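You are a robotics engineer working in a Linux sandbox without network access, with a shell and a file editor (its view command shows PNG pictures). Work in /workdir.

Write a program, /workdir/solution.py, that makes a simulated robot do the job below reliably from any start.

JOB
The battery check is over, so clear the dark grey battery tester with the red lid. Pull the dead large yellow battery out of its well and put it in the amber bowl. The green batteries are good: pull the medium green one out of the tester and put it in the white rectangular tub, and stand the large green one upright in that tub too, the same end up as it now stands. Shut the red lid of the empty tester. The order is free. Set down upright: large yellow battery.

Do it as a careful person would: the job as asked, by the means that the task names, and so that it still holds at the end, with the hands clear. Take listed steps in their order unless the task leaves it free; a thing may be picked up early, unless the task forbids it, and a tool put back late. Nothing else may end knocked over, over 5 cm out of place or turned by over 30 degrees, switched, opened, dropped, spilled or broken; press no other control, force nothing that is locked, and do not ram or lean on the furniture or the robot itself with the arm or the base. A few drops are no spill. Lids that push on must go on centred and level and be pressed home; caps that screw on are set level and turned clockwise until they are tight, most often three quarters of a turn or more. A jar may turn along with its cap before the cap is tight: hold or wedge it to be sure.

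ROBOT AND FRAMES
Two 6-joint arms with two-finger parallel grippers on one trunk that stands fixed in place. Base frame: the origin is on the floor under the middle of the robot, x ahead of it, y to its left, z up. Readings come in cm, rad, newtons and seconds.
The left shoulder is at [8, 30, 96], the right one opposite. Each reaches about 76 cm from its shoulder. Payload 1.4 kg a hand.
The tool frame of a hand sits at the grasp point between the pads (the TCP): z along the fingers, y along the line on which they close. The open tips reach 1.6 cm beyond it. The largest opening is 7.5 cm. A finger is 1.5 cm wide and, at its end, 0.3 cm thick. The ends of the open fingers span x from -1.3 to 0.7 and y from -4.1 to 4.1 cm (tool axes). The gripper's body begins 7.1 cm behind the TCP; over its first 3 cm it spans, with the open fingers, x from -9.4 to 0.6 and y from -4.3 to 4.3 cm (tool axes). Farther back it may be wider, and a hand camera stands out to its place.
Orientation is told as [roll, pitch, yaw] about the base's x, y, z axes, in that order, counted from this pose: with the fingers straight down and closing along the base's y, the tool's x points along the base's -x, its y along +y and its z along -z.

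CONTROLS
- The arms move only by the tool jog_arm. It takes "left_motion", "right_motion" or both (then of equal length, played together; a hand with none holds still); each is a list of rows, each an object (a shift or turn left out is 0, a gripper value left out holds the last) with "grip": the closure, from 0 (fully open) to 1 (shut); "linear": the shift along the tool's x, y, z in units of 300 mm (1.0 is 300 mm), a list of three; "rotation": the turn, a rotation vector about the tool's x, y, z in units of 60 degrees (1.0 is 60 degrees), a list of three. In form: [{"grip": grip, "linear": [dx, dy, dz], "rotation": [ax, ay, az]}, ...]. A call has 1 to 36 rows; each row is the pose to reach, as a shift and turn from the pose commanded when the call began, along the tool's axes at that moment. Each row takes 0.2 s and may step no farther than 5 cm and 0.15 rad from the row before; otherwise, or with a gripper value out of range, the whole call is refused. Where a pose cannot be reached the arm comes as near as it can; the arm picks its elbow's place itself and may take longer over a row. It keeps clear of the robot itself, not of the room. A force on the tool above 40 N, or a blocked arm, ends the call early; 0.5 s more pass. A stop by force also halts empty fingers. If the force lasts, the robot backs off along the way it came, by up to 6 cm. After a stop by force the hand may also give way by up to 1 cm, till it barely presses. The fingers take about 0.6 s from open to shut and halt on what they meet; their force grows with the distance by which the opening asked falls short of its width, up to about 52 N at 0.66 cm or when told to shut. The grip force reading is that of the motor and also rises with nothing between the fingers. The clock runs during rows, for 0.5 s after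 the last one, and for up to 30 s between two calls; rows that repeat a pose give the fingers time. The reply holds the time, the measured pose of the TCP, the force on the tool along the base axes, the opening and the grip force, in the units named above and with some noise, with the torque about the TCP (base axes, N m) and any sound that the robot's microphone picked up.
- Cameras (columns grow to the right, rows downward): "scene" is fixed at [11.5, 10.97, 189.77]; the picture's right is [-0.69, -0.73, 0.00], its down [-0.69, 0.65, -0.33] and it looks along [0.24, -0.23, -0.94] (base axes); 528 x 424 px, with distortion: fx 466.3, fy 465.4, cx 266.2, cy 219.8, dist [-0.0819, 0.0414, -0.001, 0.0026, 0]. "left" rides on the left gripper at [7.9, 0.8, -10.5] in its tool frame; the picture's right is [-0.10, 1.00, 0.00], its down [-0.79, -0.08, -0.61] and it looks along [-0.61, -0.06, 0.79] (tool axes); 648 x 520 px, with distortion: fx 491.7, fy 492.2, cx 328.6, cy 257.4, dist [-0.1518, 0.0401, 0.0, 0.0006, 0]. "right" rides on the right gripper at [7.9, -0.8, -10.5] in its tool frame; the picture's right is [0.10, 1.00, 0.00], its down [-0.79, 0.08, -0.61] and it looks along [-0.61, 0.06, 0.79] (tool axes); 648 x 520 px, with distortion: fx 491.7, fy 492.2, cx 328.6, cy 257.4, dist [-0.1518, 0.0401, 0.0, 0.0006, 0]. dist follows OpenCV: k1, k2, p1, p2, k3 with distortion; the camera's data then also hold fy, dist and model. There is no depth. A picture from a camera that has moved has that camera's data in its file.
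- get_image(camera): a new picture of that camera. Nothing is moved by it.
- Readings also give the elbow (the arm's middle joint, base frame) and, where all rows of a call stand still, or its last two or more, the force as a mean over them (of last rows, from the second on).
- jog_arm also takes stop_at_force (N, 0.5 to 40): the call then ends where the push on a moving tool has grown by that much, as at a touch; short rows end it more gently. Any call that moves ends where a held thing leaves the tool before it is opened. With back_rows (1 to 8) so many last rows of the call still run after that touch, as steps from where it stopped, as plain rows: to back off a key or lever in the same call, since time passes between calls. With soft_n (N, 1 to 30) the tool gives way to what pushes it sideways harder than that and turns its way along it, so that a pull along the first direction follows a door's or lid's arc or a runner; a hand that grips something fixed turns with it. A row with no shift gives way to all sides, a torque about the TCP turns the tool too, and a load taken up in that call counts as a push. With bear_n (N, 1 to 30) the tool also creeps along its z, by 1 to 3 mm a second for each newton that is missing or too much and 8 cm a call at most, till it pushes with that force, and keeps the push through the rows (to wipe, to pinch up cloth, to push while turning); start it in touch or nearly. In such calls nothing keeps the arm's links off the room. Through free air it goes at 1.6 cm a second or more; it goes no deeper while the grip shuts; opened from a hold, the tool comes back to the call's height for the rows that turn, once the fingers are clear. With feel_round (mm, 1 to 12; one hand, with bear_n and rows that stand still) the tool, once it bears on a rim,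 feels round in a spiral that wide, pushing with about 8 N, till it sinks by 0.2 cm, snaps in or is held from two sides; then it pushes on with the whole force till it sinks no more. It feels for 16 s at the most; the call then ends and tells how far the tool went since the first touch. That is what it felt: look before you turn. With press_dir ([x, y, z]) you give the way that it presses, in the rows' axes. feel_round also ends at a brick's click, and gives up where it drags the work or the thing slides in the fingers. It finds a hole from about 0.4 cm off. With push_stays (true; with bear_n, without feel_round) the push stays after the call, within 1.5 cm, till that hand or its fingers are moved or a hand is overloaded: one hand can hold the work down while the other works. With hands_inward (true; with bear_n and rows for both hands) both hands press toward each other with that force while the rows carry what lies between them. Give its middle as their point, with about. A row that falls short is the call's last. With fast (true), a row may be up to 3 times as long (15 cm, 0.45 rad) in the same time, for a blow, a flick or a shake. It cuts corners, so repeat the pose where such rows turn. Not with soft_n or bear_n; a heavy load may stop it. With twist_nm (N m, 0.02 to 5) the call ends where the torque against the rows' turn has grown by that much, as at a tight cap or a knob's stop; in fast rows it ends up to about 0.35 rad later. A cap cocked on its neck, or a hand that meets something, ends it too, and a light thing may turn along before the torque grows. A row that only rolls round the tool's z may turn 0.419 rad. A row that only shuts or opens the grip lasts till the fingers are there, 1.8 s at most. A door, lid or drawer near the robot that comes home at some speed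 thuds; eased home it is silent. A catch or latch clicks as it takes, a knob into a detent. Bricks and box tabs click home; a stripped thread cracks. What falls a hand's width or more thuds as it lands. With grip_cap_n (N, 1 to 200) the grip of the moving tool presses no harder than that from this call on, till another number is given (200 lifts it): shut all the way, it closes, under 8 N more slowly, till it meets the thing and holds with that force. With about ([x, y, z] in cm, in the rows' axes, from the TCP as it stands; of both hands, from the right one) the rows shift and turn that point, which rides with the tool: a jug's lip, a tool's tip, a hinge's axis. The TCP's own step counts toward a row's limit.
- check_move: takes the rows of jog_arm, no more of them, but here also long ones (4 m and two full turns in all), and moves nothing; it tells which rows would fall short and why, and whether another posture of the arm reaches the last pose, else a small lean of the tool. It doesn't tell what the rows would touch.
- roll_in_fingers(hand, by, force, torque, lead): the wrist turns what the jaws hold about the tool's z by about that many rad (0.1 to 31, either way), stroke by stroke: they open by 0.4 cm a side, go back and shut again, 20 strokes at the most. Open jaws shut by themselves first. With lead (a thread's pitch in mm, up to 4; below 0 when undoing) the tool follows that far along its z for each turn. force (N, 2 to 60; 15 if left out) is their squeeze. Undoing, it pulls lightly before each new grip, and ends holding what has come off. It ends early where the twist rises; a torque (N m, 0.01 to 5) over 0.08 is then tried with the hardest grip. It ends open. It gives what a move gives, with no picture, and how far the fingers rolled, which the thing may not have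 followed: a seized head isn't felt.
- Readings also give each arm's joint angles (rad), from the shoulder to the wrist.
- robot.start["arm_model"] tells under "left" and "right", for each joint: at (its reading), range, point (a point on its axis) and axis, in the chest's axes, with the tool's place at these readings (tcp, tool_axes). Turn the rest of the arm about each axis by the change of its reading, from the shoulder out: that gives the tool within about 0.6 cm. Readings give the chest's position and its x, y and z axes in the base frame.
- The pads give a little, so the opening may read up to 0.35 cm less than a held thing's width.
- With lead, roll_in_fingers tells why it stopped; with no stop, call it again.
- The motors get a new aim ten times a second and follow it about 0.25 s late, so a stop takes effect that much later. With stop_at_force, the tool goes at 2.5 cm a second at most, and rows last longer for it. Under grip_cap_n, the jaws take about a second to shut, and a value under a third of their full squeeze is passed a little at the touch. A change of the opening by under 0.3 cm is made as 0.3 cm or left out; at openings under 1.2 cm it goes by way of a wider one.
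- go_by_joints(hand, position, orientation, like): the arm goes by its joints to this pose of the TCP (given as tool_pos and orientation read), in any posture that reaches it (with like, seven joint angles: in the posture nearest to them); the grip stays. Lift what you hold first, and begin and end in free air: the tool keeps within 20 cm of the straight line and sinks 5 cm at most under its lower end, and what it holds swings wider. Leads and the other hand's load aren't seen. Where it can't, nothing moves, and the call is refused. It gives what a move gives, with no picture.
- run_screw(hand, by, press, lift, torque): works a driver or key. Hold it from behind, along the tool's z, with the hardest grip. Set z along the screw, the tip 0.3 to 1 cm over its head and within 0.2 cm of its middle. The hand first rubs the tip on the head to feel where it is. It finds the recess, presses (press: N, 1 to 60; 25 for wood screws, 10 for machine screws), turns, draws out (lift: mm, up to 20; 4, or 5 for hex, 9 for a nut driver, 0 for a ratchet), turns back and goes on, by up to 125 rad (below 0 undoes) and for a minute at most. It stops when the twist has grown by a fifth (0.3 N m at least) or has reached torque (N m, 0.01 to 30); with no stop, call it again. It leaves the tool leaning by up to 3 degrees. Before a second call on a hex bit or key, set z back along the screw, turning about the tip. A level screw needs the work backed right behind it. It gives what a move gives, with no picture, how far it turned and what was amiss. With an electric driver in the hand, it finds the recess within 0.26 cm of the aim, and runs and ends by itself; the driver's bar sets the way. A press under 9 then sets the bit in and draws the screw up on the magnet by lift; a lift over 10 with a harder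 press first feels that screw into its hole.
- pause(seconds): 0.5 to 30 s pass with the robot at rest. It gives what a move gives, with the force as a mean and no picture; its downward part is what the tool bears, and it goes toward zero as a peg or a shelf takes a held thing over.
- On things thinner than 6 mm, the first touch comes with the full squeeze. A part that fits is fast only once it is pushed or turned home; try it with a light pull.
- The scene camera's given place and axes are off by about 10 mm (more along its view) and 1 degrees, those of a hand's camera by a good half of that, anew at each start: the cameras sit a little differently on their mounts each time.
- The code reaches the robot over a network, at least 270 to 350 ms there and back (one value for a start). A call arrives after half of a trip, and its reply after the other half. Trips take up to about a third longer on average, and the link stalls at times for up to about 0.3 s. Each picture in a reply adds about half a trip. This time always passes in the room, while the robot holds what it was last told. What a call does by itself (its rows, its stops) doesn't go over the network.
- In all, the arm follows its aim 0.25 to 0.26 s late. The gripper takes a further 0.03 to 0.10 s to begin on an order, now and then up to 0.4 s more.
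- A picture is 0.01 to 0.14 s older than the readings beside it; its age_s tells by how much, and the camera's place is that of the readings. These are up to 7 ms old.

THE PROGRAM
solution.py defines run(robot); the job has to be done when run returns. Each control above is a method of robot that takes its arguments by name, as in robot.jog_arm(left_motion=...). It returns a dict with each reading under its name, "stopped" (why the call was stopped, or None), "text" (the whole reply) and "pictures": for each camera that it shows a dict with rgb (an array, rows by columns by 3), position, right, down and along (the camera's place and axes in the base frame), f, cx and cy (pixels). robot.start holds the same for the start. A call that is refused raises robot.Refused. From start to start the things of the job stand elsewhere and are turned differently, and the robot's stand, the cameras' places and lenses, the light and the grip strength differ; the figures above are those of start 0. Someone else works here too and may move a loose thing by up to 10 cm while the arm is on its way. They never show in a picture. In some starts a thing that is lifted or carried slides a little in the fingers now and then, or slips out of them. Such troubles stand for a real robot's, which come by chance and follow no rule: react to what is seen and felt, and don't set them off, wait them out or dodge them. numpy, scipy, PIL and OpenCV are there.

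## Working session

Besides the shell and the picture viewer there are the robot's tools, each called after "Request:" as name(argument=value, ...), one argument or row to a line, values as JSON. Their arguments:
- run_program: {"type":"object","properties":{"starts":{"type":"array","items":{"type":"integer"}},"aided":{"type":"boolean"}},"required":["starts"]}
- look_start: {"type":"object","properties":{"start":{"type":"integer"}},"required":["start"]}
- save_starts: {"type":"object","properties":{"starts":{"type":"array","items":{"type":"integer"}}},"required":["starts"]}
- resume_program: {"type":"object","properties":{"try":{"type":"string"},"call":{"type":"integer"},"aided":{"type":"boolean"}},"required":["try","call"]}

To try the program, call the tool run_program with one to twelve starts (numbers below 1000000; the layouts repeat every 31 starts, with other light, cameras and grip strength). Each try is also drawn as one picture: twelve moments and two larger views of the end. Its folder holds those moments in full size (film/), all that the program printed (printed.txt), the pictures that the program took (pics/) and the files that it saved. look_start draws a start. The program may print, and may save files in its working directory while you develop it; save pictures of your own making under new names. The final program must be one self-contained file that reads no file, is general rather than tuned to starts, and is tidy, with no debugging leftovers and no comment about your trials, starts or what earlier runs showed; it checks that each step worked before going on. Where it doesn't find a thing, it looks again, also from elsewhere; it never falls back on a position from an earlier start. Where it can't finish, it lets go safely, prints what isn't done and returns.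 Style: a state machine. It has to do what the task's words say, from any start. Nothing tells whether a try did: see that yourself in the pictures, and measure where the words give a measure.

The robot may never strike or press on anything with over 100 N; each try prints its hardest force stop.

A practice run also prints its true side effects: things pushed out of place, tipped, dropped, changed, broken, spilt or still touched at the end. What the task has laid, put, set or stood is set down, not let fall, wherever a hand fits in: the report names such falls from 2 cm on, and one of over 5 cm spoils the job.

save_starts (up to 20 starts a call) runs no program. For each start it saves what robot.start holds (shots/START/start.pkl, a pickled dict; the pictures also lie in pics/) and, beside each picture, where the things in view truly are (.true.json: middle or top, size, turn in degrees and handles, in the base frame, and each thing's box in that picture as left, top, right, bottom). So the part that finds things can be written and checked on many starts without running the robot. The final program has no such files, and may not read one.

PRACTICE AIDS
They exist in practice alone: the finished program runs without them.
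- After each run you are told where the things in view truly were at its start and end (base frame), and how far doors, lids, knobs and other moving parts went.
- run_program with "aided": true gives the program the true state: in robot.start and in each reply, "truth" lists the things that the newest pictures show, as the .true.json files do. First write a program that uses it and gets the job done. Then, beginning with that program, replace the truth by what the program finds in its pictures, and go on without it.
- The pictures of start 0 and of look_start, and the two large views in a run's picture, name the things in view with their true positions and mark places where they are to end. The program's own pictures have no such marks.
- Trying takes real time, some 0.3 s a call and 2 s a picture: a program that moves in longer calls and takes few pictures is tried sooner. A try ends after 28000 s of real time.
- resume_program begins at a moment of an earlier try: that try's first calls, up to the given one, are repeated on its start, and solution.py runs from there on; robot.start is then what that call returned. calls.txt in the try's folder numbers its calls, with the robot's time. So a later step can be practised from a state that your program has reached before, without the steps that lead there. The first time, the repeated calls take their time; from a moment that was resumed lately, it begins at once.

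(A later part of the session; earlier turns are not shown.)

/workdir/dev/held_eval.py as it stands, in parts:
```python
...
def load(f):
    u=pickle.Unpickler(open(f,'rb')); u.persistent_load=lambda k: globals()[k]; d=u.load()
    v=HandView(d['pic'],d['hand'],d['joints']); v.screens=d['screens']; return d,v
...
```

```bash
cd /workdir && cat runs/092_start1125/pics/$(ls runs/092_start1125/pics | grep right.json | tail -1) && ls runs/092_start1125/pics | grep png | tr '\n' ' '; cat dev/env.py; cat src/40_things.py | sed -n 1,130p
```

```text
{"position": [24.39, -22.79, 111.55], "right": [-0.4433, 0.8944, -0.0597], "down": [0.2389, 0.182, 0.9538], "along": [0.864, 0.4086, -0.2944], "f": 491.7, "cx": 328.6, "cy": 257.4, "fy": 492.2, "dist": [-0.1518, 0.0401, 0.0, 0.0006, 0], "model": "radial", "age_s": 0.043}000_left.png 000_right.png 000_scene.png 008_scene.png 011_left.png 013_left.png 014_scene.png 019_right.png 021_right.png 022_scene.png 023_scene.png 028_left.png 032_left.png 040_left.png 043_left.png 048_left.png 050_scene.png 058_scene.png 059_scene.png 062_right.png 067_right.png 075_right.png 077_right.png 084_right.png 085_scene.png 089_right.png 090_scene.png 107_right.png 112_left.png 118_left.png 124_left.png 131_left.png 132_scene.png 134_left.png 135_scene.png 150_left.png 154_left.png 160_left.png 167_left.png 168_scene.png 170_left.png 171_scene.png 185_left.png 187_left.png 201_left.png 215_left.png 217_scene.png 219_right.png 222_left.png 226_right.png import sys,time,glob; sys.path.insert(0,'/workdir/dev')
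_d=__import__('os').environ.get('SRC','/workdir/src')
src=''.join(open(f).read() for f in sorted(glob.glob(_d+'/[0-9]*.py')))+open('/workdir/dev/spy.py').read().split('def _overlay')[0]
full=open('/workdir/dev/spy.py').read()
src+='import io\n'+full[full.index('class _P('):full.index('def _wrap')]
exec(compile(src,'all','exec'))
note=lambda *a:None
class R: start={}
# ---------------------------------------------------------------- the things of the job

class Cell:
    """A battery. Its pose is that of its middle, with z toward the banded end."""

    def __init__(self, name, colour, radius, length, label, well, home, upright):
        self.name, self.colour, self.radius, self.length = name, colour, radius, length
        self.label, self.well, self.home, self.upright = label, well, home, upright
        self.in_well, self.set_down, self.times_taken = well is not None, False, 0
        self.sure_of_ends = np.inf if self.in_well else 0
        self.pose = self.last_place = None
        self.model = Model(self.parts(np.zeros(3), "bare"))
        self.rims = np.array([radius * heading(angle) + share * length * UP
                              for angle in np.arange(8) * 45 * DEG for share in (-0.5, 0, 0.5)])
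        self.core = np.linspace(-UP, UP, 5) * (length / 2 - radius)

    def lose(self, place):
        self.in_well, self.pose, self.last_place, self.sure_of_ends = False, None, place, 0

    def weigh_ends(self, evidence):
        """Add up what the pictures say about which end is which, and turn the pose round if they are against it."""
        if self.sure_of_ends < 2 or evidence < 0:
            self.sure_of_ends += evidence
        if self.sure_of_ends < 0:
            self.pose, self.sure_of_ends = end_for_end(self, self.pose), -self.sure_of_ends

    def span(self, kind):
        """How far apart the fingers stay in this kind of grasp."""
        return self.length if kind == "ends" else 2 * self.radius

    def is_secure(self, held):
        """Whether the fingertips reach well past the battery's end."""
        return abs(held.inner(1.6 * UP)[2]) < self.length / 2 - 0.8

    def release_opening(self, held):
        return FULL_OPENING if abs(held.R[1, 2]) > 0.7 else 2 * self.radius + 1.8

    def released(self, pose):
        """Where the battery comes to rest when it is let go: one that leans a little rocks onto its end."""
        axis = pose.R[:, 2]
        if abs(axis[2]) < 0.8:
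            return pose.turned(between(axis, axis * [1, 1, 0]), pose.p)
        end = np.sign(axis[2]) * axis
        return Pose(pose.p + self.length / 2 * (UP - end), np.eye(3) if axis[2] > 0 else FINGERS_DOWN)

    def height(self, pose):
        """How high the middle is over the floor when the battery rests like this."""
        return self.length / 2 * abs(pose.R[2, 2]) + self.radius * norm(pose.R[:2, 2])

    def parts(self, middle, ends):
        """The label, the band above it and the metal foot."""
        foot, top = middle[2] - self.length / 2, middle[2] + self.length / 2
        return [Cylinder(self.colour, self.radius, foot + 0.04, foot + self.label, middle[:2]),
                Cylinder(ends, self.radius, foot + self.label, top - 0.15, middle[:2]),
                Cylinder(ends, self.radius - 0.03, foot, foot + 0.04, middle[:2])]


class Tester:
    """The battery tester. Its frame lies on the counter under the lid's hinge, x pointing behind it."""

    NAME, LEAST_SCORE = "tester", 0.5
    HINGE = np.array([0, 0, 7.7])
    MIDDLE = np.array([-3, 0, 5.0])
    LID_OPEN, LID_AJAR = 100 * DEG, 4 * DEG
    BODY = [Box("dark", [-7.89, -5.97, 0], [0.38, 5.97, 1.07]),
            Box("dark", [-7.89, -5.97, 1], [-5.93, 5.97, 2.52]),
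            Box("dark", [-0.4, -2.93, 1], [0.4, 2.93, 7.2]),
            Box("pale", [-7.6, -5.21, 2.52], [-5.83, 1.55, 2.54]),
            Cylinder("dark", 2.13, 1, 2.79, (-3, 3.4)),
            Cylinder("dark", 1.68, 1, 3.93, (-3, -0.8)),
            Cylinder("dark", 1.08, 1, 3.8, (-3, -4.09))]

    def __init__(self):
        self.pose, self.lid = None, self.LID_OPEN

    def lid_parts(self, angle):
        pose = Pose(self.HINGE, rot([0, angle, 0]))
        return [Box("red", [-4.56, -5.51, -0.11], [0.29, 5.51, 0.15], pose),
                Box("red", [-6.17, -1.44, -0.11], [-4.46, 1.44, 0.15], pose)]

    def on_lid(self, angle, far):
        """The point of the lid's middle line that far from the hinge, in the tester's frame."""
        return self.HINGE + far * np.array([-np.cos(angle), 0, np.sin(angle)])

    def model(self, cells, lid=None):
        held = [part for cell in cells if cell.in_well for part in cell.parts(cell.well, "plain")]
        return Model(self.BODY + self.lid_parts(self.lid if lid is None else lid) + held)

    def blocks(self):
        """Back, front, half width and height of the base, the wells and the lid."""
        tab = self.on_lid(self.lid, 6.2)
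        return [(0.4, -7.9, 6, 2.5), (0.4, -5.1, 5.5, 3.9), (max(0.4, tab[0]), min(-0.4, tab[0]), 5.5, tab[2] + 0.2)]

    def depth(self, points):
        """How far inside the base the points lie, seen from above."""
        return ([4.15, 6] - np.abs(self.pose.inner(points)[..., :2] + [3.75, 0])).min(-1)


class Tub:
    """The white rectangular tub, with its long side along x."""

    NAME, LEAST_SCORE = "tub", 0.47
    HALF = np.array([10.0, 7.0])
    HEIGHT, FLOOR, WALL = 4.0, 0.4, 0.8
    WALLS = Model([Box("plain", [-10, -7, 0], [10, -6.7, 4]), Box("plain", [-10, 6.7, 0], [10, 7, 4]),
                   Box("plain", [-10, -7, 0], [-9.7, 7, 4]), Box("plain", [9.7, -7, 0], [10, 7, 4])])

    def __init__(self):
        self.pose = None

    def spots(self):
        return self.pose.outer([[x, y, self.FLOOR] for x in (-5.5, -4, -2, 0, 2, 4, 5.5) for y in (-2.5, 0, 2.5)])

    def depth(self, points):
        """How far inside the rim the points lie, seen from above."""
        return (self.HALF - np.abs(self.pose.inner(points)[..., :2])).min(-1)


class Bowl:
    """The shallow amber bowl."""

    NAME, LEAST_SCORE = "bowl", 0.55
    RADIUS, HEIGHT, FLOOR, WALL = 9.8, 4.5, 0.7, 2.5
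    WALLS = Model([Box("plain", [4.7, -2.5, -3.2], [9.8, 2.5, -2.9], Pose(0 * UP, rot(yaw * UP) @ rot([0, -0.66, 0])))
                   for yaw in np.arange(12) * 30 * DEG])

    def __init__(self):
        self.pose = None
        self.rims = np.array([9.2 * heading(angle) + 4 * UP for angle in np.arange(16) * 22.5 * DEG])
```

```bash
cd /workdir && cat > dev/endshots.py <<'E'
import sys,glob,json,numpy as np,cv2
# usage: endshots.py RUN out.png start:x0,y0:x1,y1 ...   (large green at the start and at the end)
run,out=sys.argv[1:3]; rows=[]
def crops(d,p,last):
    fs=sorted(glob.glob(d+'/pics/*_left.json')+glob.glob(d+'/pics/*_right.json'),reverse=last); got=[]
    for f in fs:
        c=json.load(open(f)); q=np.array(p)-c['position']; z=q@c['along']
        if z<8 or z>40: continue
        u,v=c['cx']+c['f']*(q@c['right'])/z,c['cy']+c['f']*(q@c['down'])/z
        if not(90<u<560 and 60<v<400): continue
        im=cv2.imread(f[:-4]+'png'); r=int(c['f']*7/z)
        im=cv2.getRectSubPix(im,(2*r,2*r),(u,v)); im=cv2.resize(im,(200,200))[::-1,::-1].copy()
        im=(255*(im/255.)**0.7).astype(np.uint8)
        cv2.putText(im,d.split('start')[-1]+' '+f.split('/')[-1][:3],(2,14),0,0.5,(255,0,255),1); got.append(im)
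        if len(got)==(2 if last else 1): break
    return got+[np.zeros((200,200,3),np.uint8)]*((2 if last else 1)-len(got))
for a in sys.argv[3:]:
    s,p0,p1=a.split(':'); d=f'runs/{run}_start{s}'
    rows.append(np.hstack(crops(d,[*map(float,p0.split(',')),94.4],False)+crops(d,[*map(float,p1.split(',')),94.8],True)))
if len(rows)%2: rows.append(rows[0]*0)
cv2.imwrite(out,np.vstack([np.hstack(rows[i:i+2]) for i in range(0,len(rows),2)]))
E
python3 dev/endshots.py 092 v/ends092.png 1116:39.8,-19:48.1,-31.7 1117:49.9,5:59.7,-4.9 1118:54,14:62.1,-15.9 1119:54,11.7:61.1,-8 1120:55.6,10.9:62.6,-9 1121:50,3.9:60.5,-18.8 1122:48.6,14.5:58.7,-18.1 1123:37.7,-15:52.9,-31.9 1124:48.2,14.8:60,-9 1125:41.4,9.5:48.7,-20.7 1126:54.4,18.2:57.5,-1.2 1127:50.6,-12.3:47.8,-29.4
```

```text
(no output)
```

View /workdir/v/ends092.png

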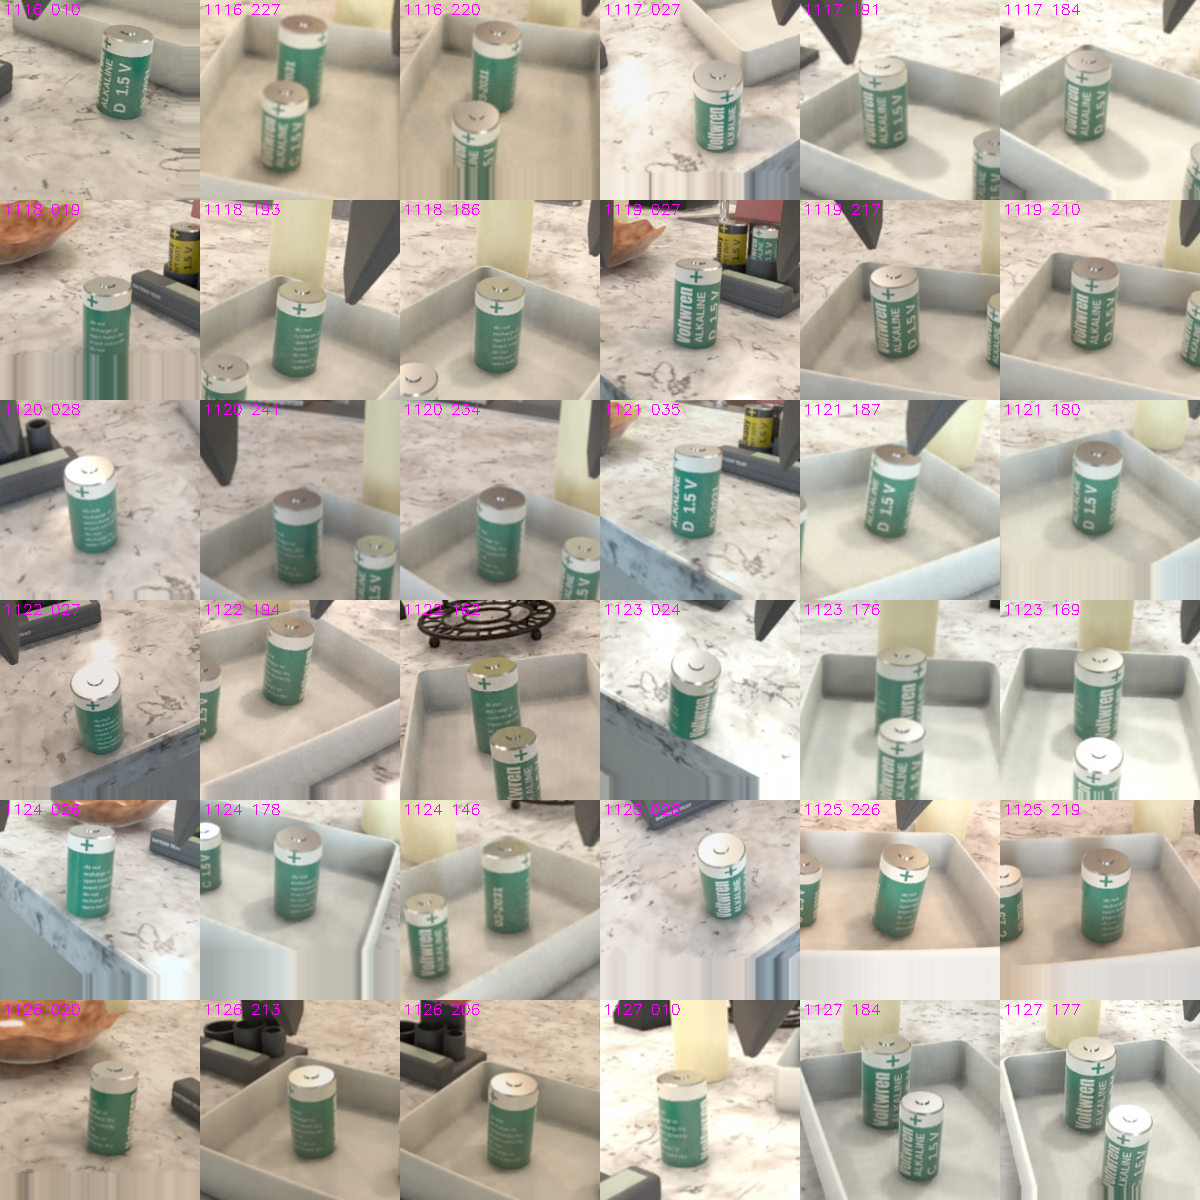

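```bash
cd /workdir && cat src/10_geometry.py src/20_arm.py
```

```text
"""Clear the battery tester: sort the three batteries and shut the lid.

The scene camera maps the counter. The hand cameras find the batteries, guide the
grasps and check every step. Lengths are in cm, angles in rad, all in the base frame.
"""
from collections import Counter, namedtuple
from contextlib import suppress
from copy import copy
from functools import partial
from itertools import product, takewhile

import cv2
import numpy as np
from scipy.ndimage import map_coordinates
from scipy.optimize import least_squares
from scipy.spatial.transform import Rotation

UP = np.array([0.0, 0.0, 1.0])
FINGERS_DOWN = np.diag([-1.0, 1.0, -1.0])
COUNTER = 91.4
FULL_OPENING = 7.5
DEG = np.pi / 180


class Setback(Exception):
    """A step did not work as planned."""


# ---------------------------------------------------------------- geometry

def rot(vector):
    return cv2.Rodrigues(np.array(vector, float))[0]


def rotvec(matrix):
    return Rotation.from_matrix(matrix).as_rotvec()


def norm(vector):
    return np.linalg.norm(vector, axis=-1)


def unit(vector):
    return vector / (norm(vector)[..., None] + 1e-12)


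def wrap(angle):
    return (angle + np.pi) % (2 * np.pi) - np.pi


def heading(yaw):
    return np.array([np.cos(yaw), np.sin(yaw), 0.0])


def bearing(vector):
    return np.arctan2(vector[1], vector[0])


def between(start, end):
    """The shortest turn, as a rotation vector, from one direction to another."""
    normal = np.cross(start, end)
    return unit(normal) * np.arctan2(norm(normal), start @ end)


def without(vector, direction):
    return vector - (vector @ direction) * direction


def tool_axes(yaw, tilt):
    """Axes of a tool whose fingers lean by tilt from straight down toward the heading yaw."""
    return rot(yaw * UP) @ rot([0, -tilt, 0]) @ FINGERS_DOWN


def ahead(axes):
    """The level direction in which the fingers of a tool point."""
    return heading(bearing(axes[:, 2]))


class Pose(namedtuple("Pose", "p R")):
    """A place and its axes."""

    def __matmul__(self, other):
        return Pose(self.p + self.R @ other.p, self.R @ other.R)

    def inverse(self):
        return Pose(-self.R.T @ self.p, self.R.T)

    def outer(self, points):
        return np.asarray(points, float) @ self.R.T + self.p

    def inner(self, points):
        return (np.asarray(points, float) - self.p) @ self.R

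    def shifted(self, by):
        return Pose(self.p + by, self.R)

    def turned(self, by, pivot):
        turn = rot(by)
        return Pose(pivot + turn @ (self.p - pivot), turn @ self.R)

    def toward(self, other, share):
        return Pose(self.p + share * (other.p - self.p), self.R @ rot(share * rotvec(self.R.T @ other.R)))

    def steps_to(self, other, shift, turn):
        """Evenly spaced poses up to the other one, less than this shift and this turn apart."""
        count = 1 + int(max(norm(other.p - self.p) / shift, norm(rotvec(self.R.T @ other.R)) / turn))
        return [self.toward(other, step / count) for step in range(1, count + 1)]


ORIGIN = Pose(np.zeros(3), np.eye(3))


def level(place, yaw=0.0):
    return Pose(np.array(place, float), rot(yaw * UP))


# ---------------------------------------------------------------- arms

class Arm:
    """Kinematics of one arm, built from the robot's own arm model."""

    def __init__(self, model, chest):
        real = norm(np.array(model["axis"])) > 0.5
        self.at = np.array(model["at"])[real]
        self.range = np.array(model["range"])[real]
        self.points = np.array(model["point"])[real] + chest
        self.axes = unit(np.array(model["axis"])[real])
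        self.tool = Pose(np.array(model["tcp"]) + chest, rot(rotvec(np.array(model["tool_axes"]).T)))
        base, shoulder, elbow, forearm, hand, roll = self.points
        wrist = hand + self.axes[4] * ((roll - hand) @ self.axes[4])
        self.base, self.wrist = base, self.tool.inner(wrist)
        self.shoulder = norm((shoulder - base)[:2]), shoulder[2]
        self.links = norm(np.diff([shoulder, elbow, forearm, wrist], axis=0))
        self.zero = self.angles(self.tool)[0]
        self.signs = np.array([np.sign(wrap(self.angles(self.forward(self.at + step))[0] - self.zero) @ step)
                               for step in 0.01 * np.eye(6)])

    def angles(self, pose):
        upper, fore, last = self.links
        wrist = pose.outer(self.wrist)
        swing = bearing(wrist - self.base)
        out, fingers = heading(swing), pose.R[:, 2]
        pitch = np.arctan2(fingers[2], fingers @ out)
        side = np.arcsin(np.clip(fingers[1] * out[0] - fingers[0] * out[1], -1, 1))
        far = (wrist - self.base) @ out - self.shoulder[0] - last * np.cos(pitch)
        high = wrist[2] - self.shoulder[1] - last * np.sin(pitch)
        span = np.hypot(far, high)
        bend = np.arccos(np.clip((span ** 2 - upper ** 2 - fore ** 2) / (2 * upper * fore), -1, 1))
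        lift = np.arctan2(high, far) + np.arctan2(fore * np.sin(bend), upper + fore * np.cos(bend))
        across = np.cos(pitch) * UP - np.sin(pitch) * out
        roll = np.arctan2(across @ pose.R[:, 1], -across @ pose.R[:, 0])
        return np.array([swing, lift, bend, pitch - lift + bend, side, roll]), upper + fore - span

    def inverse(self, pose):
        """Joint angles for a pose, and the reach that is left over."""
        angles, spare = self.angles(pose)
        return self.at + self.signs * wrap(angles - self.zero), spare

    def forearm(self, pose):
        """Points from the elbow to the wrist."""
        swing, lift, bend = self.angles(pose)[0][:3]
        elbow = np.r_[self.base[:2], self.shoulder[1]] + self.shoulder[0] * heading(swing)
        elbow += self.links[0] * (np.cos(lift) * heading(swing) + np.sin(lift) * UP)
        joint = elbow + self.links[1] * (np.cos(lift - bend) * heading(swing) + np.sin(lift - bend) * UP)
        return np.vstack([np.linspace(elbow, joint, 7), pose.outer(self.wrist)])

    def chain(self, joints):
        """How each link has moved from where the model has it."""
        links = [ORIGIN]
        for point, axis, turn in zip(self.points, self.axes, joints - self.at):
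            links.append(links[-1] @ ORIGIN.turned(axis * turn, point))
        return links[1:]

    def forward(self, joints):
        return self.chain(joints)[-1] @ self.tool

    def skeleton(self, joints):
        return np.array([link.outer(point) for link, point in zip(self.chain(joints), self.points)])


class Hand:
    """One hand. Its poses are true ones: the readings with the measured errors taken out."""

    FRICTION = np.array([0.004, 0.013, 0.008, 0.007, 0.005, 0.005])
    STIFFNESS = np.array([8000, 8000, 8000, 1200, 1200, 1200])
    ERRORS = np.array([0.01, 0.01, 0.01, 0.05, 0.03, 0.05, 2.5, 2.5, 0.4])

    def __init__(self, robot, side):
        self.robot, self.side, self.reply = robot, side, robot.start
        self.arm = Arm(robot.start["arm_model"][side], np.array(robot.start["chest position"]))
        self.told_mount = self.read_pose().inverse() @ camera_pose(robot.start["pictures"][side])
        self.mount = self.told_mount
        self.offsets, self.shift, self.sag = np.zeros(6), np.zeros(3), np.zeros(6)
        self.calibrated = self.heard_click = False
        self.command = self.read_pose()
        self.resync()

    def read_pose(self):
        axes = Rotation.from_euler("xyz", self.reply[self.side + "_orientation"]).as_matrix()
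        return Pose(np.array(self.reply[self.side + "_tool_pos"], float), axes @ FINGERS_DOWN)

    def resync(self):
        """Take the pose that is read as the goal, as after a call that did not get to its own."""
        self.joints, self.drag = self.arm.inverse(self.read_pose())[0], np.zeros(6)

    def true(self, joints):
        return self.arm.forward(joints + self.offsets).shifted(self.shift)

    @property
    def pose(self):
        return self.true(self.arm.inverse(self.read_pose())[0])

    @property
    def goal(self):
        return self.true(self.joints)

    @property
    def width(self):
        return self.reply[self.side + "_width"]

    def body(self):
        """Centres and radii of spheres that cover the arm and the hand."""
        pose = self.pose
        bones = self.arm.skeleton(self.solve(pose)[0] + self.offsets) + self.shift
        bones = np.insert(bones, 5, 1.9 * bones[4] - 0.9 * pose.outer(self.arm.wrist), 0)
        spheres = [(point, 4.6) for ends in zip(bones, bones[1:]) for point in np.linspace(*ends, 7)]
        return spheres + [(pose.outer(sphere[:3]), sphere[3] + 0.6) for sphere in hand_spheres(self.width)]

    def solve(self, pose):
        """Joint readings for a pose, and how far inside the arm's range it lies (cm)."""
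        joints, spare = self.arm.inverse(pose.shifted(-self.shift))
        joints = joints - self.offsets
        room = min((joints - self.arm.range[:, 0]).min(), (self.arm.range[:, 1] - joints).min())
        return joints, min(spare, 20 * room)

    def margin(self, *poses):
        return min(self.solve(pose)[1] for pose in poses)

    def radial(self, point):
        return bearing(point - self.shift - self.arm.base)

    def distance(self, point):
        return norm((point - self.shift - self.arm.base)[:2])

    def within_reach(self, pose):
        """The pose, as far as is needed tilted forward if it is steep, else drawn toward the arm's base."""
        out, options = heading(self.radial(pose.p)), [pose]
        while self.margin(pose) < 1 and len(options) < 20:
            steep = pose.R[:, 2] @ out < 0.6
            pose = pose.turned(3 * DEG * np.cross(out, UP), pose.p) if steep else pose.shifted(-out)
            options.append(pose)
        return options[np.argmax([self.margin(option) - 0.03 * count for count, option in enumerate(options)])]

    def play(self, path, opening=None):
        """Run through joint goals, leading each by the friction that it has to overcome."""
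        aims = [self.command]
        for joints in path:
            self.drag = np.clip(self.drag + joints - self.joints, -self.FRICTION, self.FRICTION)
            self.joints = joints
            led = np.clip(joints + self.sag + self.drag, *(self.arm.range + [0.03, -0.03]).T)
            aims += aims[-1].steps_to(self.arm.forward(led), 4.7, 0.14)
        grip = {} if opening is None else {"grip": 1 - opening / FULL_OPENING}
        for first in range(1, len(aims), 36):
            steps = [self.command.inverse() @ aim for aim in aims[first:first + 36]]
            rows = [{"linear": list(step.p / 30), "rotation": list(rotvec(step.R) / (60 * DEG)), **grip}
                    for step in steps]
            try:
                self.reply = self.robot.jog_arm(**{self.side + "_motion": rows})
            except self.robot.Refused as refusal:
                self.resync()
                raise Setback(f"a move was refused: {refusal}")
            self.command = self.read_pose() if self.reply["stopped"] else aims[first + len(rows) - 1]
            self.heard_click |= "click" in self.reply["text"]
            if self.reply["stopped"] or "out of reach" in self.reply["text"]:
                self.resync()
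                raise Setback(f"the {self.side} arm stopped: {self.reply['stopped'] or 'out of reach'}")

    def move(self, *poses, pace=2.0, opening=None):
        """Go in straight lines through the poses, by pace cm a row."""
        way = [self.goal]
        for pose in poses:
            way += way[-1].steps_to(pose, pace, 0.04 * pace)
        if self.margin(way[-1]) < 0 or self.margin(*way[1:]) < -2:
            raise Setback(f"a pose is beyond the {self.side} arm")
        self.play([self.solve(pose)[0] for pose in way[1:]], opening)

    def swing(self, pose, opening=None, pace=2.5):
        """Go to a pose by the joints, in free air."""
        joints, start = self.solve(pose)[0], self.goal
        rows = int(2 + max(norm(pose.p - start.p) / pace, np.abs(joints - self.joints).max() / 0.06,
                           norm(rotvec(start.R.T @ pose.R)) / 0.08))
        self.play(list(np.linspace(self.joints, joints, rows + 1)[1:]), opening)

    def settle(self, within=0.15):
        """Take out what friction and load leave between the goal and the pose. Gives whether the way was free."""
        before = self.sag
        for _ in range(4):
            if norm(self.pose.p - self.goal.p) < within:
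                break
            lead = self.drag + 0.8 * (self.joints - self.arm.inverse(self.read_pose())[0])
            self.drag = np.clip(lead, -self.FRICTION, self.FRICTION)
            self.sag = np.clip(self.sag + lead - self.drag, -0.06, 0.06)
            self.play([self.joints])
        free = norm(self.pose.p - self.goal.p) < 0.7
        self.sag = self.sag if free else before
        return free

    def grip(self, opening):
        self.play([self.joints] * 3, opening)

    def touch_down(self, most):
        """Go down in short steps until the hand no longer follows. Gives whether it met something."""
        for _ in range(int(most / 0.7)):
            high = self.pose.p[2]
            self.move(self.goal.shifted(-0.7 * UP), pace=0.35)
            if high - self.pose.p[2] < 0.25 and self.pose.p[2] - self.goal.p[2] > 0.9:
                return True
        return False

    def press(self, force):
        """Come down softly on what is just below, bear on it with this force and ease off. Gives whether it was met.

        Each joint is led by what it will yield, so that the fingertips do not slide.
        The robot may end a hard push early, which does no harm.
        """
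        start, rest = self.goal, self.joints
        levers = np.array([self.true(rest + step).p[2] - start.p[2] for step in 1e-4 * np.eye(6)]) / 1e-4
        yields = levers / self.STIFFNESS
        light = 3 / (levers @ yields)
        self.play([rest - now * yields for now in np.linspace(0, light, 7)[1:]])
        met = self.pose.p[2] > start.p[2] - 2.2
        if met:
            rows = len(self.goal.steps_to(self.true(rest - force * yields), 4.2, 0.125))
            rising = np.linspace(light, force, 1 + rows)
            with suppress(Setback):
                self.play([rest - now * yields for now in np.r_[rising[1:], force, rising[::-1]]])
        return met

    def look(self):
        picture = self.robot.get_image(camera=self.side)["pictures"][self.side]
        joints = self.arm.inverse(camera_pose(picture) @ self.told_mount.inverse())[0]
        return HandView(picture, self, joints)

    def calibrate(self, view, seen, known):
        """Find the errors of the readings from a thing that was seen at one pose and stands at another."""
        from_tool = view.tool.inverse() @ seen

        def misfit(errors):
            now = self.arm.forward(view.joints + errors[:6]).shifted(errors[6:]) @ from_tool
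            return np.r_[(now.p - known.p) / 0.1, rotvec(now.R @ known.R.T) / [0.005, 0.005, 0.03],
                         errors / self.ERRORS]

        errors = least_squares(misfit, np.zeros(9)).x
        self.offsets, self.shift, self.calibrated = errors[:6], errors[6:], True
```

```bash
cd /workdir && cat src/50_scene.py
```

```text
# ---------------------------------------------------------------- the scene camera

class SceneView(View):
    """A picture from the fixed camera, in which the arms hide a part."""

    def __init__(self, picture, hands):
        super().__init__(picture)
        mask = np.zeros(self.hidden.shape, np.uint8)
        for hand in hands:
            for centre, radius in hand.body():
                pixels = (radius + (0.7 if hand.calibrated else 2)) * self.focal[0] / self.camera.inner(centre)[2]
                cv2.circle(mask, tuple(int(value) for value in self.project(centre)), int(pixels), 1, -1)
        self.hidden = mask > 0


class Chart:
    """The counter as seen from straight above, true to scale at one height."""

    STEP, BORDER = 0.25, 14

    def __init__(self, view, height, middle=(55, 0), half=(25, 55)):
        self.places = self.grid(*np.add(half, self.BORDER)) + [middle[0], middle[1], COUNTER + height]
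        self.pixels = view.project(self.places).astype(np.float32)
        self.seen = np.float32(view.shows(self.pixels))

    def grid(self, *half):
        x, y = (np.arange(-round(far / self.STEP), round(far / self.STEP) + 1) * self.STEP for far in half)
        return np.stack(np.meshgrid(x, y, [0.0], indexing="ij"), -1)[:, :, 0]

    def draw(self, image):
        return cv2.remap(np.float32(image), self.pixels, None, cv2.INTER_LINEAR)

    def mean(self, layer, kernel):
        """The layer's mean under a kernel that is set on every place. It shrinks where little is seen."""
        kernel = np.float32(kernel / np.abs(kernel).sum())
        total, weight = (cv2.filter2D(np.float32(image), -1, mask, borderType=cv2.BORDER_CONSTANT)
                         for image, mask in ((layer * self.seen, kernel), (self.seen, np.abs(kernel))))
        return total / (0.85 * weight + 0.15)

    def peak(self, score):
        inside = (slice(int(self.BORDER / self.STEP), -int(self.BORDER / self.STEP)),) * 2
        best = np.unravel_index(score[inside].argmax(), score[inside].shape)
        return score[inside][best], np.r_[self.places[inside][best][:2], COUNTER]


def find_bowl(view, *region):
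    """The bowl is an orange disc. Gives how well it shows, and its pose."""
    chart = Chart(view, Bowl.HEIGHT - 0.3, *region)
    radius = norm(chart.grid(12, 12)) - Bowl.RADIUS
    orange = chart.draw(view.maps["orange"])
    rim = chart.mean(orange, (-2 < radius) & (radius < -0.2)) - chart.mean(orange, (0 < radius) & (radius < 1.8))
    score, place = chart.peak(0.7 * rim + 0.3 * chart.mean(orange, radius < 0))
    return score, level(place)


def find_tub(view, *region):
    """The tub is a rectangle of straight edges round a pale, smooth floor. Gives how well it shows, and its pose."""
    chart = Chart(view, Tub.HEIGHT - 0.3, *region)
    light = chart.draw(view.maps["pale"])
    slope = np.gradient(light, axis=0) + 1j * np.gradient(light, axis=1)
    lines = slope ** 2 / (np.abs(slope) ** 2 + 0.02 ** 2)
    grid, options = chart.grid(13, 13), []
    plain = (np.abs(slope) < 0.02) & (light > np.percentile(light, 90) - 0.55)
    batteries = cv2.dilate(chart.draw(view.maps["green"]), np.ones((11, 11), np.uint8)) > 0.5
    floor = chart.mean(plain | batteries, norm(grid) < Tub.HALF[1] - 2)
    for yaw in np.arange(0, 180, 4) * DEG:
        inside = Tub.HALF - np.abs(level(0 * UP, yaw).inner(grid)[..., :2])
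        band = np.exp(-0.5 * ((inside.min(-1) - 0.2) / 0.35) ** 2) * np.sign(inside[..., 1] - inside[..., 0])
        score, place = chart.peak(chart.mean((lines * np.exp(-2j * yaw)).real, band) * ramp(floor, 0, 0.6))
        options.append((score, level(place, yaw)))
    return max(options, key=lambda option: option[0])


def find_tester(view, model, lid, known):
    """The tester is fitted with the middle of its lid on each red patch. Gives how well it shows, and its pose."""
    starts = []
    for pixel, _ in blobs(view, "red", 5, known)[:8]:
        place = view.on_plane(pixel, COUNTER + lid[2])
        for yaw in np.arange(-180, 180, 15) * DEG if place is not None else ():
            guess = level(place - rot(yaw * UP) @ lid, yaw)
            shift, contrast = slide(view, model, guess, 10, 1)
            shifted = view.on_plane(pixel + shift, place[2])
            starts.append((contrast, guess if shifted is None else guess.shifted(shifted - place)))
    spread = spread_of([2, 2, 0], [0, 0, 0.2])
    options = [fit([(view, model)], guess, guess.outer(Tester.MIDDLE), spread, (6, 4, 3, 3))[::-1]
               for _, guess in sorted(starts, key=lambda pair: pair[0])[-4:]]
    return max(options, key=lambda option: option[0], default=(0, None))


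def spot_tester(view, model, lid, known):
    """The same for a hand's picture, whose camera may be tilted otherwise than it is read."""
    starts = []
    for (pixel, _), yaw, error in product(blobs(view, "red", 15, known)[:4], range(-60, 61, 15), (-3, 0, 3)):
        place = view.on_plane(pixel, COUNTER + lid[2] + error)
        if place is not None:
            guess = level(place - rot(yaw * DEG * UP) @ lid, yaw * DEG)
            starts.append((slide(view, model, guess, 48, 4)[1], guess))
    sights = [sight_tester(view, model, guess, 48) for _, guess in sorted(starts, key=lambda pair: pair[0])[-6:]]
    pose, found = max(sights, key=lambda pair: pair[1], default=(ORIGIN, 0))
    pose = pose.turned(between(pose.R[:, 2], UP), view.camera.p)
    return found, level(np.r_[pose.p[:2], COUNTER], bearing(pose.R[:, 0]))


def above_or_beside(height, top, beside):
    """Distance from an upright solid, given the height of a point and how far it is beside the solid."""
    above = height - top
    return np.where((above > 0) & (beside > 0), np.hypot(above, beside), np.maximum(above, beside))


class Scene:
    """What is known of the things on the counter, and how pictures update it."""

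    def __init__(self, robot, hands):
        self.robot, self.hands, self.cells = robot, hands, job_cells()
        self.tester, self.tub, self.bowl = Tester(), Tub(), Bowl()
        self.counter = None

    # ---- what is known

    def home(self, cell):
        return getattr(self, cell.home)

    def others(self, cell):
        return [other for other in self.cells if other is not cell and other.pose is not None]

    def is_done(self, cell):
        """A battery that has slipped into its home is not done: it has yet to be set down."""
        return (cell.set_down and cell.pose is not None and self.home(cell).depth(cell.pose.p) > 0
                and (stands(cell.pose) or not cell.upright))

    def is_by_wall(self, cell):
        """Whether a loose battery is in the tub or the bowl, or close beside one of them."""
        return not cell.in_well and max(home.depth(cell.pose.p) for home in (self.tub, self.bowl)) > -7

    def wall_between(self, *points):
        return any(len(set(home.depth(np.array(points)) > home.WALL / 2)) > 1 for home in (self.tub, self.bowl))

    def floor_at(self, points):
        in_bowl = self.bowl.depth(points)
        return (COUNTER + Tub.FLOOR * (self.tub.depth(points) > 0) + 2.5 * (self.tester.depth(points) > 0.5)
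                + (Bowl.FLOOR + 3 * ramp(-in_bowl, -5, 0) ** 2) * (in_bowl > Bowl.WALL))

    def room(self, points, cell):
        """How far the points are from walls, tester and other batteries, less the doubt about their places."""
        high, rooms = points[..., 2] - COUNTER, []
        for home in (self.tub, self.bowl):
            beside = np.abs(home.depth(points) - home.WALL / 2) - home.WALL / 2
            rooms.append(above_or_beside(high, home.HEIGHT, beside) - 0.7)
        for other in self.others(cell):
            if not (other.in_well and cell.in_well):
                local = other.pose.inner(points)
                beside = norm(local[..., :2]) - other.radius
                rooms.append(above_or_beside(np.abs(local[..., 2]), other.length / 2, beside) - 0.4)
        x, y, _ = np.moveaxis(self.tester.pose.inner(points), -1, 0)
        for back, front, wide, top in self.tester.blocks()[:1 if cell.in_well else 3]:
            rooms.append(above_or_beside(high, top, np.max([x - back, front - x, np.abs(y) - wide], 0)) - 0.3)
        return np.min(rooms, 0)

    def is_counter(self, spot):
        """Whether the counter, which is much paler than the floor, or a thing on it reaches well round this spot."""
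        view, things = self.counter, (self.tester, self.tub, self.bowl)
        ring = np.array([spot + far * heading(angle) for far in (3, 5.5) for angle in np.arange(12) * 30 * DEG])
        rays = ring + np.array([0, 0.04, 0.08])[:, None, None] * (view.camera.p - ring)
        covered, pixels = np.max([thing.depth(rays) for thing in things], (0, 1)) > -1, view.project(ring)
        pale = sample(view.maps["pale"], pixels) > np.percentile(view.maps["pale"], 90) - 0.6
        return np.mean(covered | view.shows(pixels) & pale) > 0.9

    # ---- the tester, the tub and the bowl

    def look(self):
        return SceneView(self.robot.get_image(camera="scene")["pictures"]["scene"], self.hands)

    def find(self, view, thing, *region):
        if thing is self.tester:
            finder = spot_tester if isinstance(view, HandView) else find_tester
            reddish = [self.bowl] if self.bowl.pose else []
            return max((finder(view, thing.model(self.cells, lid), thing.on_lid(lid, 2.5), reddish)
                        for lid in {thing.lid, Tester.LID_OPEN}), key=lambda option: option[0])
        return (find_tub if thing is self.tub else find_bowl)(view, *region)

    def relocate(self, thing, pose):
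        """Give a thing a new pose. The batteries in it go along."""
        for cell in self.cells:
            if thing is self.tester and cell.in_well:
                cell.pose = level(pose.outer(cell.well))
            elif thing is self.home(cell) and self.is_done(cell) and norm(pose.p - thing.pose.p) > 1:
                cell.pose = cell.pose.shifted(pose.p - thing.pose.p)
        thing.pose = pose

    def survey(self, view, things, strictness=1.0):
        """Find these things anew. Gives those that did not show."""
        missing = []
        for thing in things:
            score, pose = self.find(view, thing)
            if score > strictness * thing.LEAST_SCORE:
                self.relocate(thing, pose)
            else:
                missing.append(thing)
        return missing

    def follow(self, home):
        """Look whether the tub or bowl, which the arm may partly hide, has been moved. If so, take its new place."""
        view = self.look()
        (here, _), (best, pose) = (self.find(view, home, home.pose.p, (far, far)) for far in (1.5, 12))
        moved = best > max(here + 0.15, home.LEAST_SCORE)
        if moved:
            self.relocate(home, pose)
        return moved

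    def see_tester(self, view, model=None):
        """Update the tester from a hand's picture. Gives its pose as this picture shows it."""
        model, known = model or self.tester.model(self.cells), self.tester.pose
        pose, found = fit([(view, model)], known, known.outer(Tester.MIDDLE), spread_of([1] * 3, [0.02, 0.02, 0.04]))
        if found < 0.6:
            pose, found = max((pose, found), sight_tester(view, model, known, 240), key=lambda pair: pair[1])
        if found < 0.5:
            raise Setback("the tester is not where it was")
        upright = level(0 * UP, bearing(pose.R[:, 0]))
        self.tester.pose = upright.shifted(pose.outer(Tester.MIDDLE) - upright.outer(Tester.MIDDLE))
        for cell in self.cells:
            if cell.in_well:
                cell.pose = level(pose.outer(cell.well))
        return pose

    def see_lid(self, view):
        self.tester.lid = lid_angle(view, self.tester, self.see_tester(view, Model(Tester.BODY)))

    # ---- the batteries

    def see_well(self, view, cell):
        """Update the tester, and look whether this battery is in its well."""
        pose = self.see_tester(view)
        cell.in_well = label_share(view, Model(cell.parts(cell.well, "plain") + Tester.BODY), pose, 1) > 0.15
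        cell.pose = level(pose.outer(cell.well)) if cell.in_well else None
        return cell.in_well

    def check_well(self, view, cell):
        """Look whether a lost battery has gone back into its well. A picture tells little about its distance."""
        seat = level(self.see_tester(view).outer(cell.well))
        self.screen(view, cell)
        pose, found = sight_resting(view, cell, seat, 1)
        off = pose.p - seat.p
        seated = norm(off) < 2.8 and norm(without(off, unit(seat.p - view.camera.p))) < 0.6
        if found > 0.5 and seated and end_evidence(view, cell, seat) >= 0:
            cell.in_well, cell.pose, cell.sure_of_ends = True, seat, np.inf

    def screen(self, view, cell):
        """Tell the view what may hide a part of this battery."""
        view.screens = [(home.WALLS, home.pose) for home in (self.tub, self.bowl)]
        view.screens += [(self.tester.model([]), self.tester.pose)]
        view.screens += [(other.model, other.pose) for other in self.others(cell)]

    def over_floor(self, cell, pose):
        """How far a battery in this pose is above the nearest height at which it could rest there."""
        floors = self.floor_at(pose.outer(np.vstack([cell.core, cell.rims])))
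        return min(pose.p[2] - cell.height(pose) - floors, key=abs)

    def grounded(self, view, cell, pose):
        """From afar, the floor under a lying battery tells more about its distance than its size does."""
        ray = pose.p - view.camera.p
        share = 0.7 if lies(pose) and norm(ray) > 25 else 0
        return pose.shifted(-share * self.over_floor(cell, pose) * ray / min(ray[2], -1))

    def overlaps(self, cell, pose):
        """Whether a battery in this pose would run through another one."""
        return any(norm(pose.outer(cell.core)[:, None] - other.pose.outer(other.core)).min()
                   < 0.65 * (cell.radius + other.radius) for other in self.others(cell))

    def in_sight(self, view, cell):
        """How much of a battery the view should show."""
        self.screen(view, cell)
        return view.sees(cell.pose.outer(cell.rims)).mean()

    def see_cell(self, view, cell, may_hide=False):
        """Update a battery from a hand's picture. Gives whether it is about where it was, or may be hidden there."""
        place = cell.pose.p
        if cell.in_well:
            there = self.see_well(view, cell)
        else:
            hidden = self.in_sight(view, cell) < 0.4
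            pose, found = sight_resting(view, cell, cell.pose, 1.5)
            if may_hide and hidden and found < 0.7:
                return True
            lies_still = lies(pose) and norm(pose.p - place) < 0.7
            there = found > (0.25 if lies_still else 0.4) and abs(self.over_floor(cell, pose)) < 2.5
            cell.pose = self.grounded(view, cell, pose)
            cell.weigh_ends(end_evidence(view, cell, pose))
        if not there:
            cell.lose(place)
        return there

    def spot(self, view, cell):
        """Search a hand's picture for a lost battery. One that the picture's edge cuts off needs another look.

        A battery that has not been taken yet still has its proper end up.
        """
        self.screen(view, cell)
        for pixel, area in blobs(view, cell.colour, 12, self.others(cell))[:5]:
            middle = view.on_plane(pixel, COUNTER + 2.5)
            if middle is None or norm(middle - view.camera.p) > 60 or view.on_plane(pixel, COUNTER + 7) is None:
                continue
            if 0.15 < area / (2 * cell.radius * cell.label * (view.focal[0] / norm(middle - view.camera.p)) ** 2) < 2.5:
                sights = spot_cell(view, cell, pixel, self.floor_at(middle))
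                pose, found = next((sight for sight in sights if not self.overlaps(cell, sight[0])), (None, 0))
                if found > 0.55 and abs(self.over_floor(cell, pose)) < 1.7:
                    cell.last_place = pose.p
                    if view.shows(view.project(pose.outer(cell.rims))).mean() > 0.85:
                        cell.pose = self.grounded(view, cell, pose)
                        cell.weigh_ends(end_evidence(view, cell, pose) + 3 * pose.R[2, 2] * (not cell.times_taken))
                    return

    def take_stock(self, view):
        """Check the loose batteries that a hand's picture should show, and search it for the lost ones."""
        for cell in self.cells:
            if cell.pose is not None and not cell.in_well:
                if self.in_sight(view, cell) > 0.6 and norm(cell.pose.p - view.camera.p) < 42:
                    self.see_cell(view, cell)
        for cell in self.cells:
            if cell.pose is None:
                self.spot(view, cell)

    def patches(self, cell):
        """Places where the scene camera shows the colour of a lost battery, the likeliest first."""
        view = self.look()
        near = self.tester.pose.p if cell.last_place is None else cell.last_place
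        places = [view.on_plane(pixel, COUNTER + cell.radius)
                  for pixel, area in blobs(view, cell.colour, 4, self.others(cell)) if area < 900]
        return sorted((place for place in places if norm(place - near) < 35), key=lambda place: norm(place - near))
```

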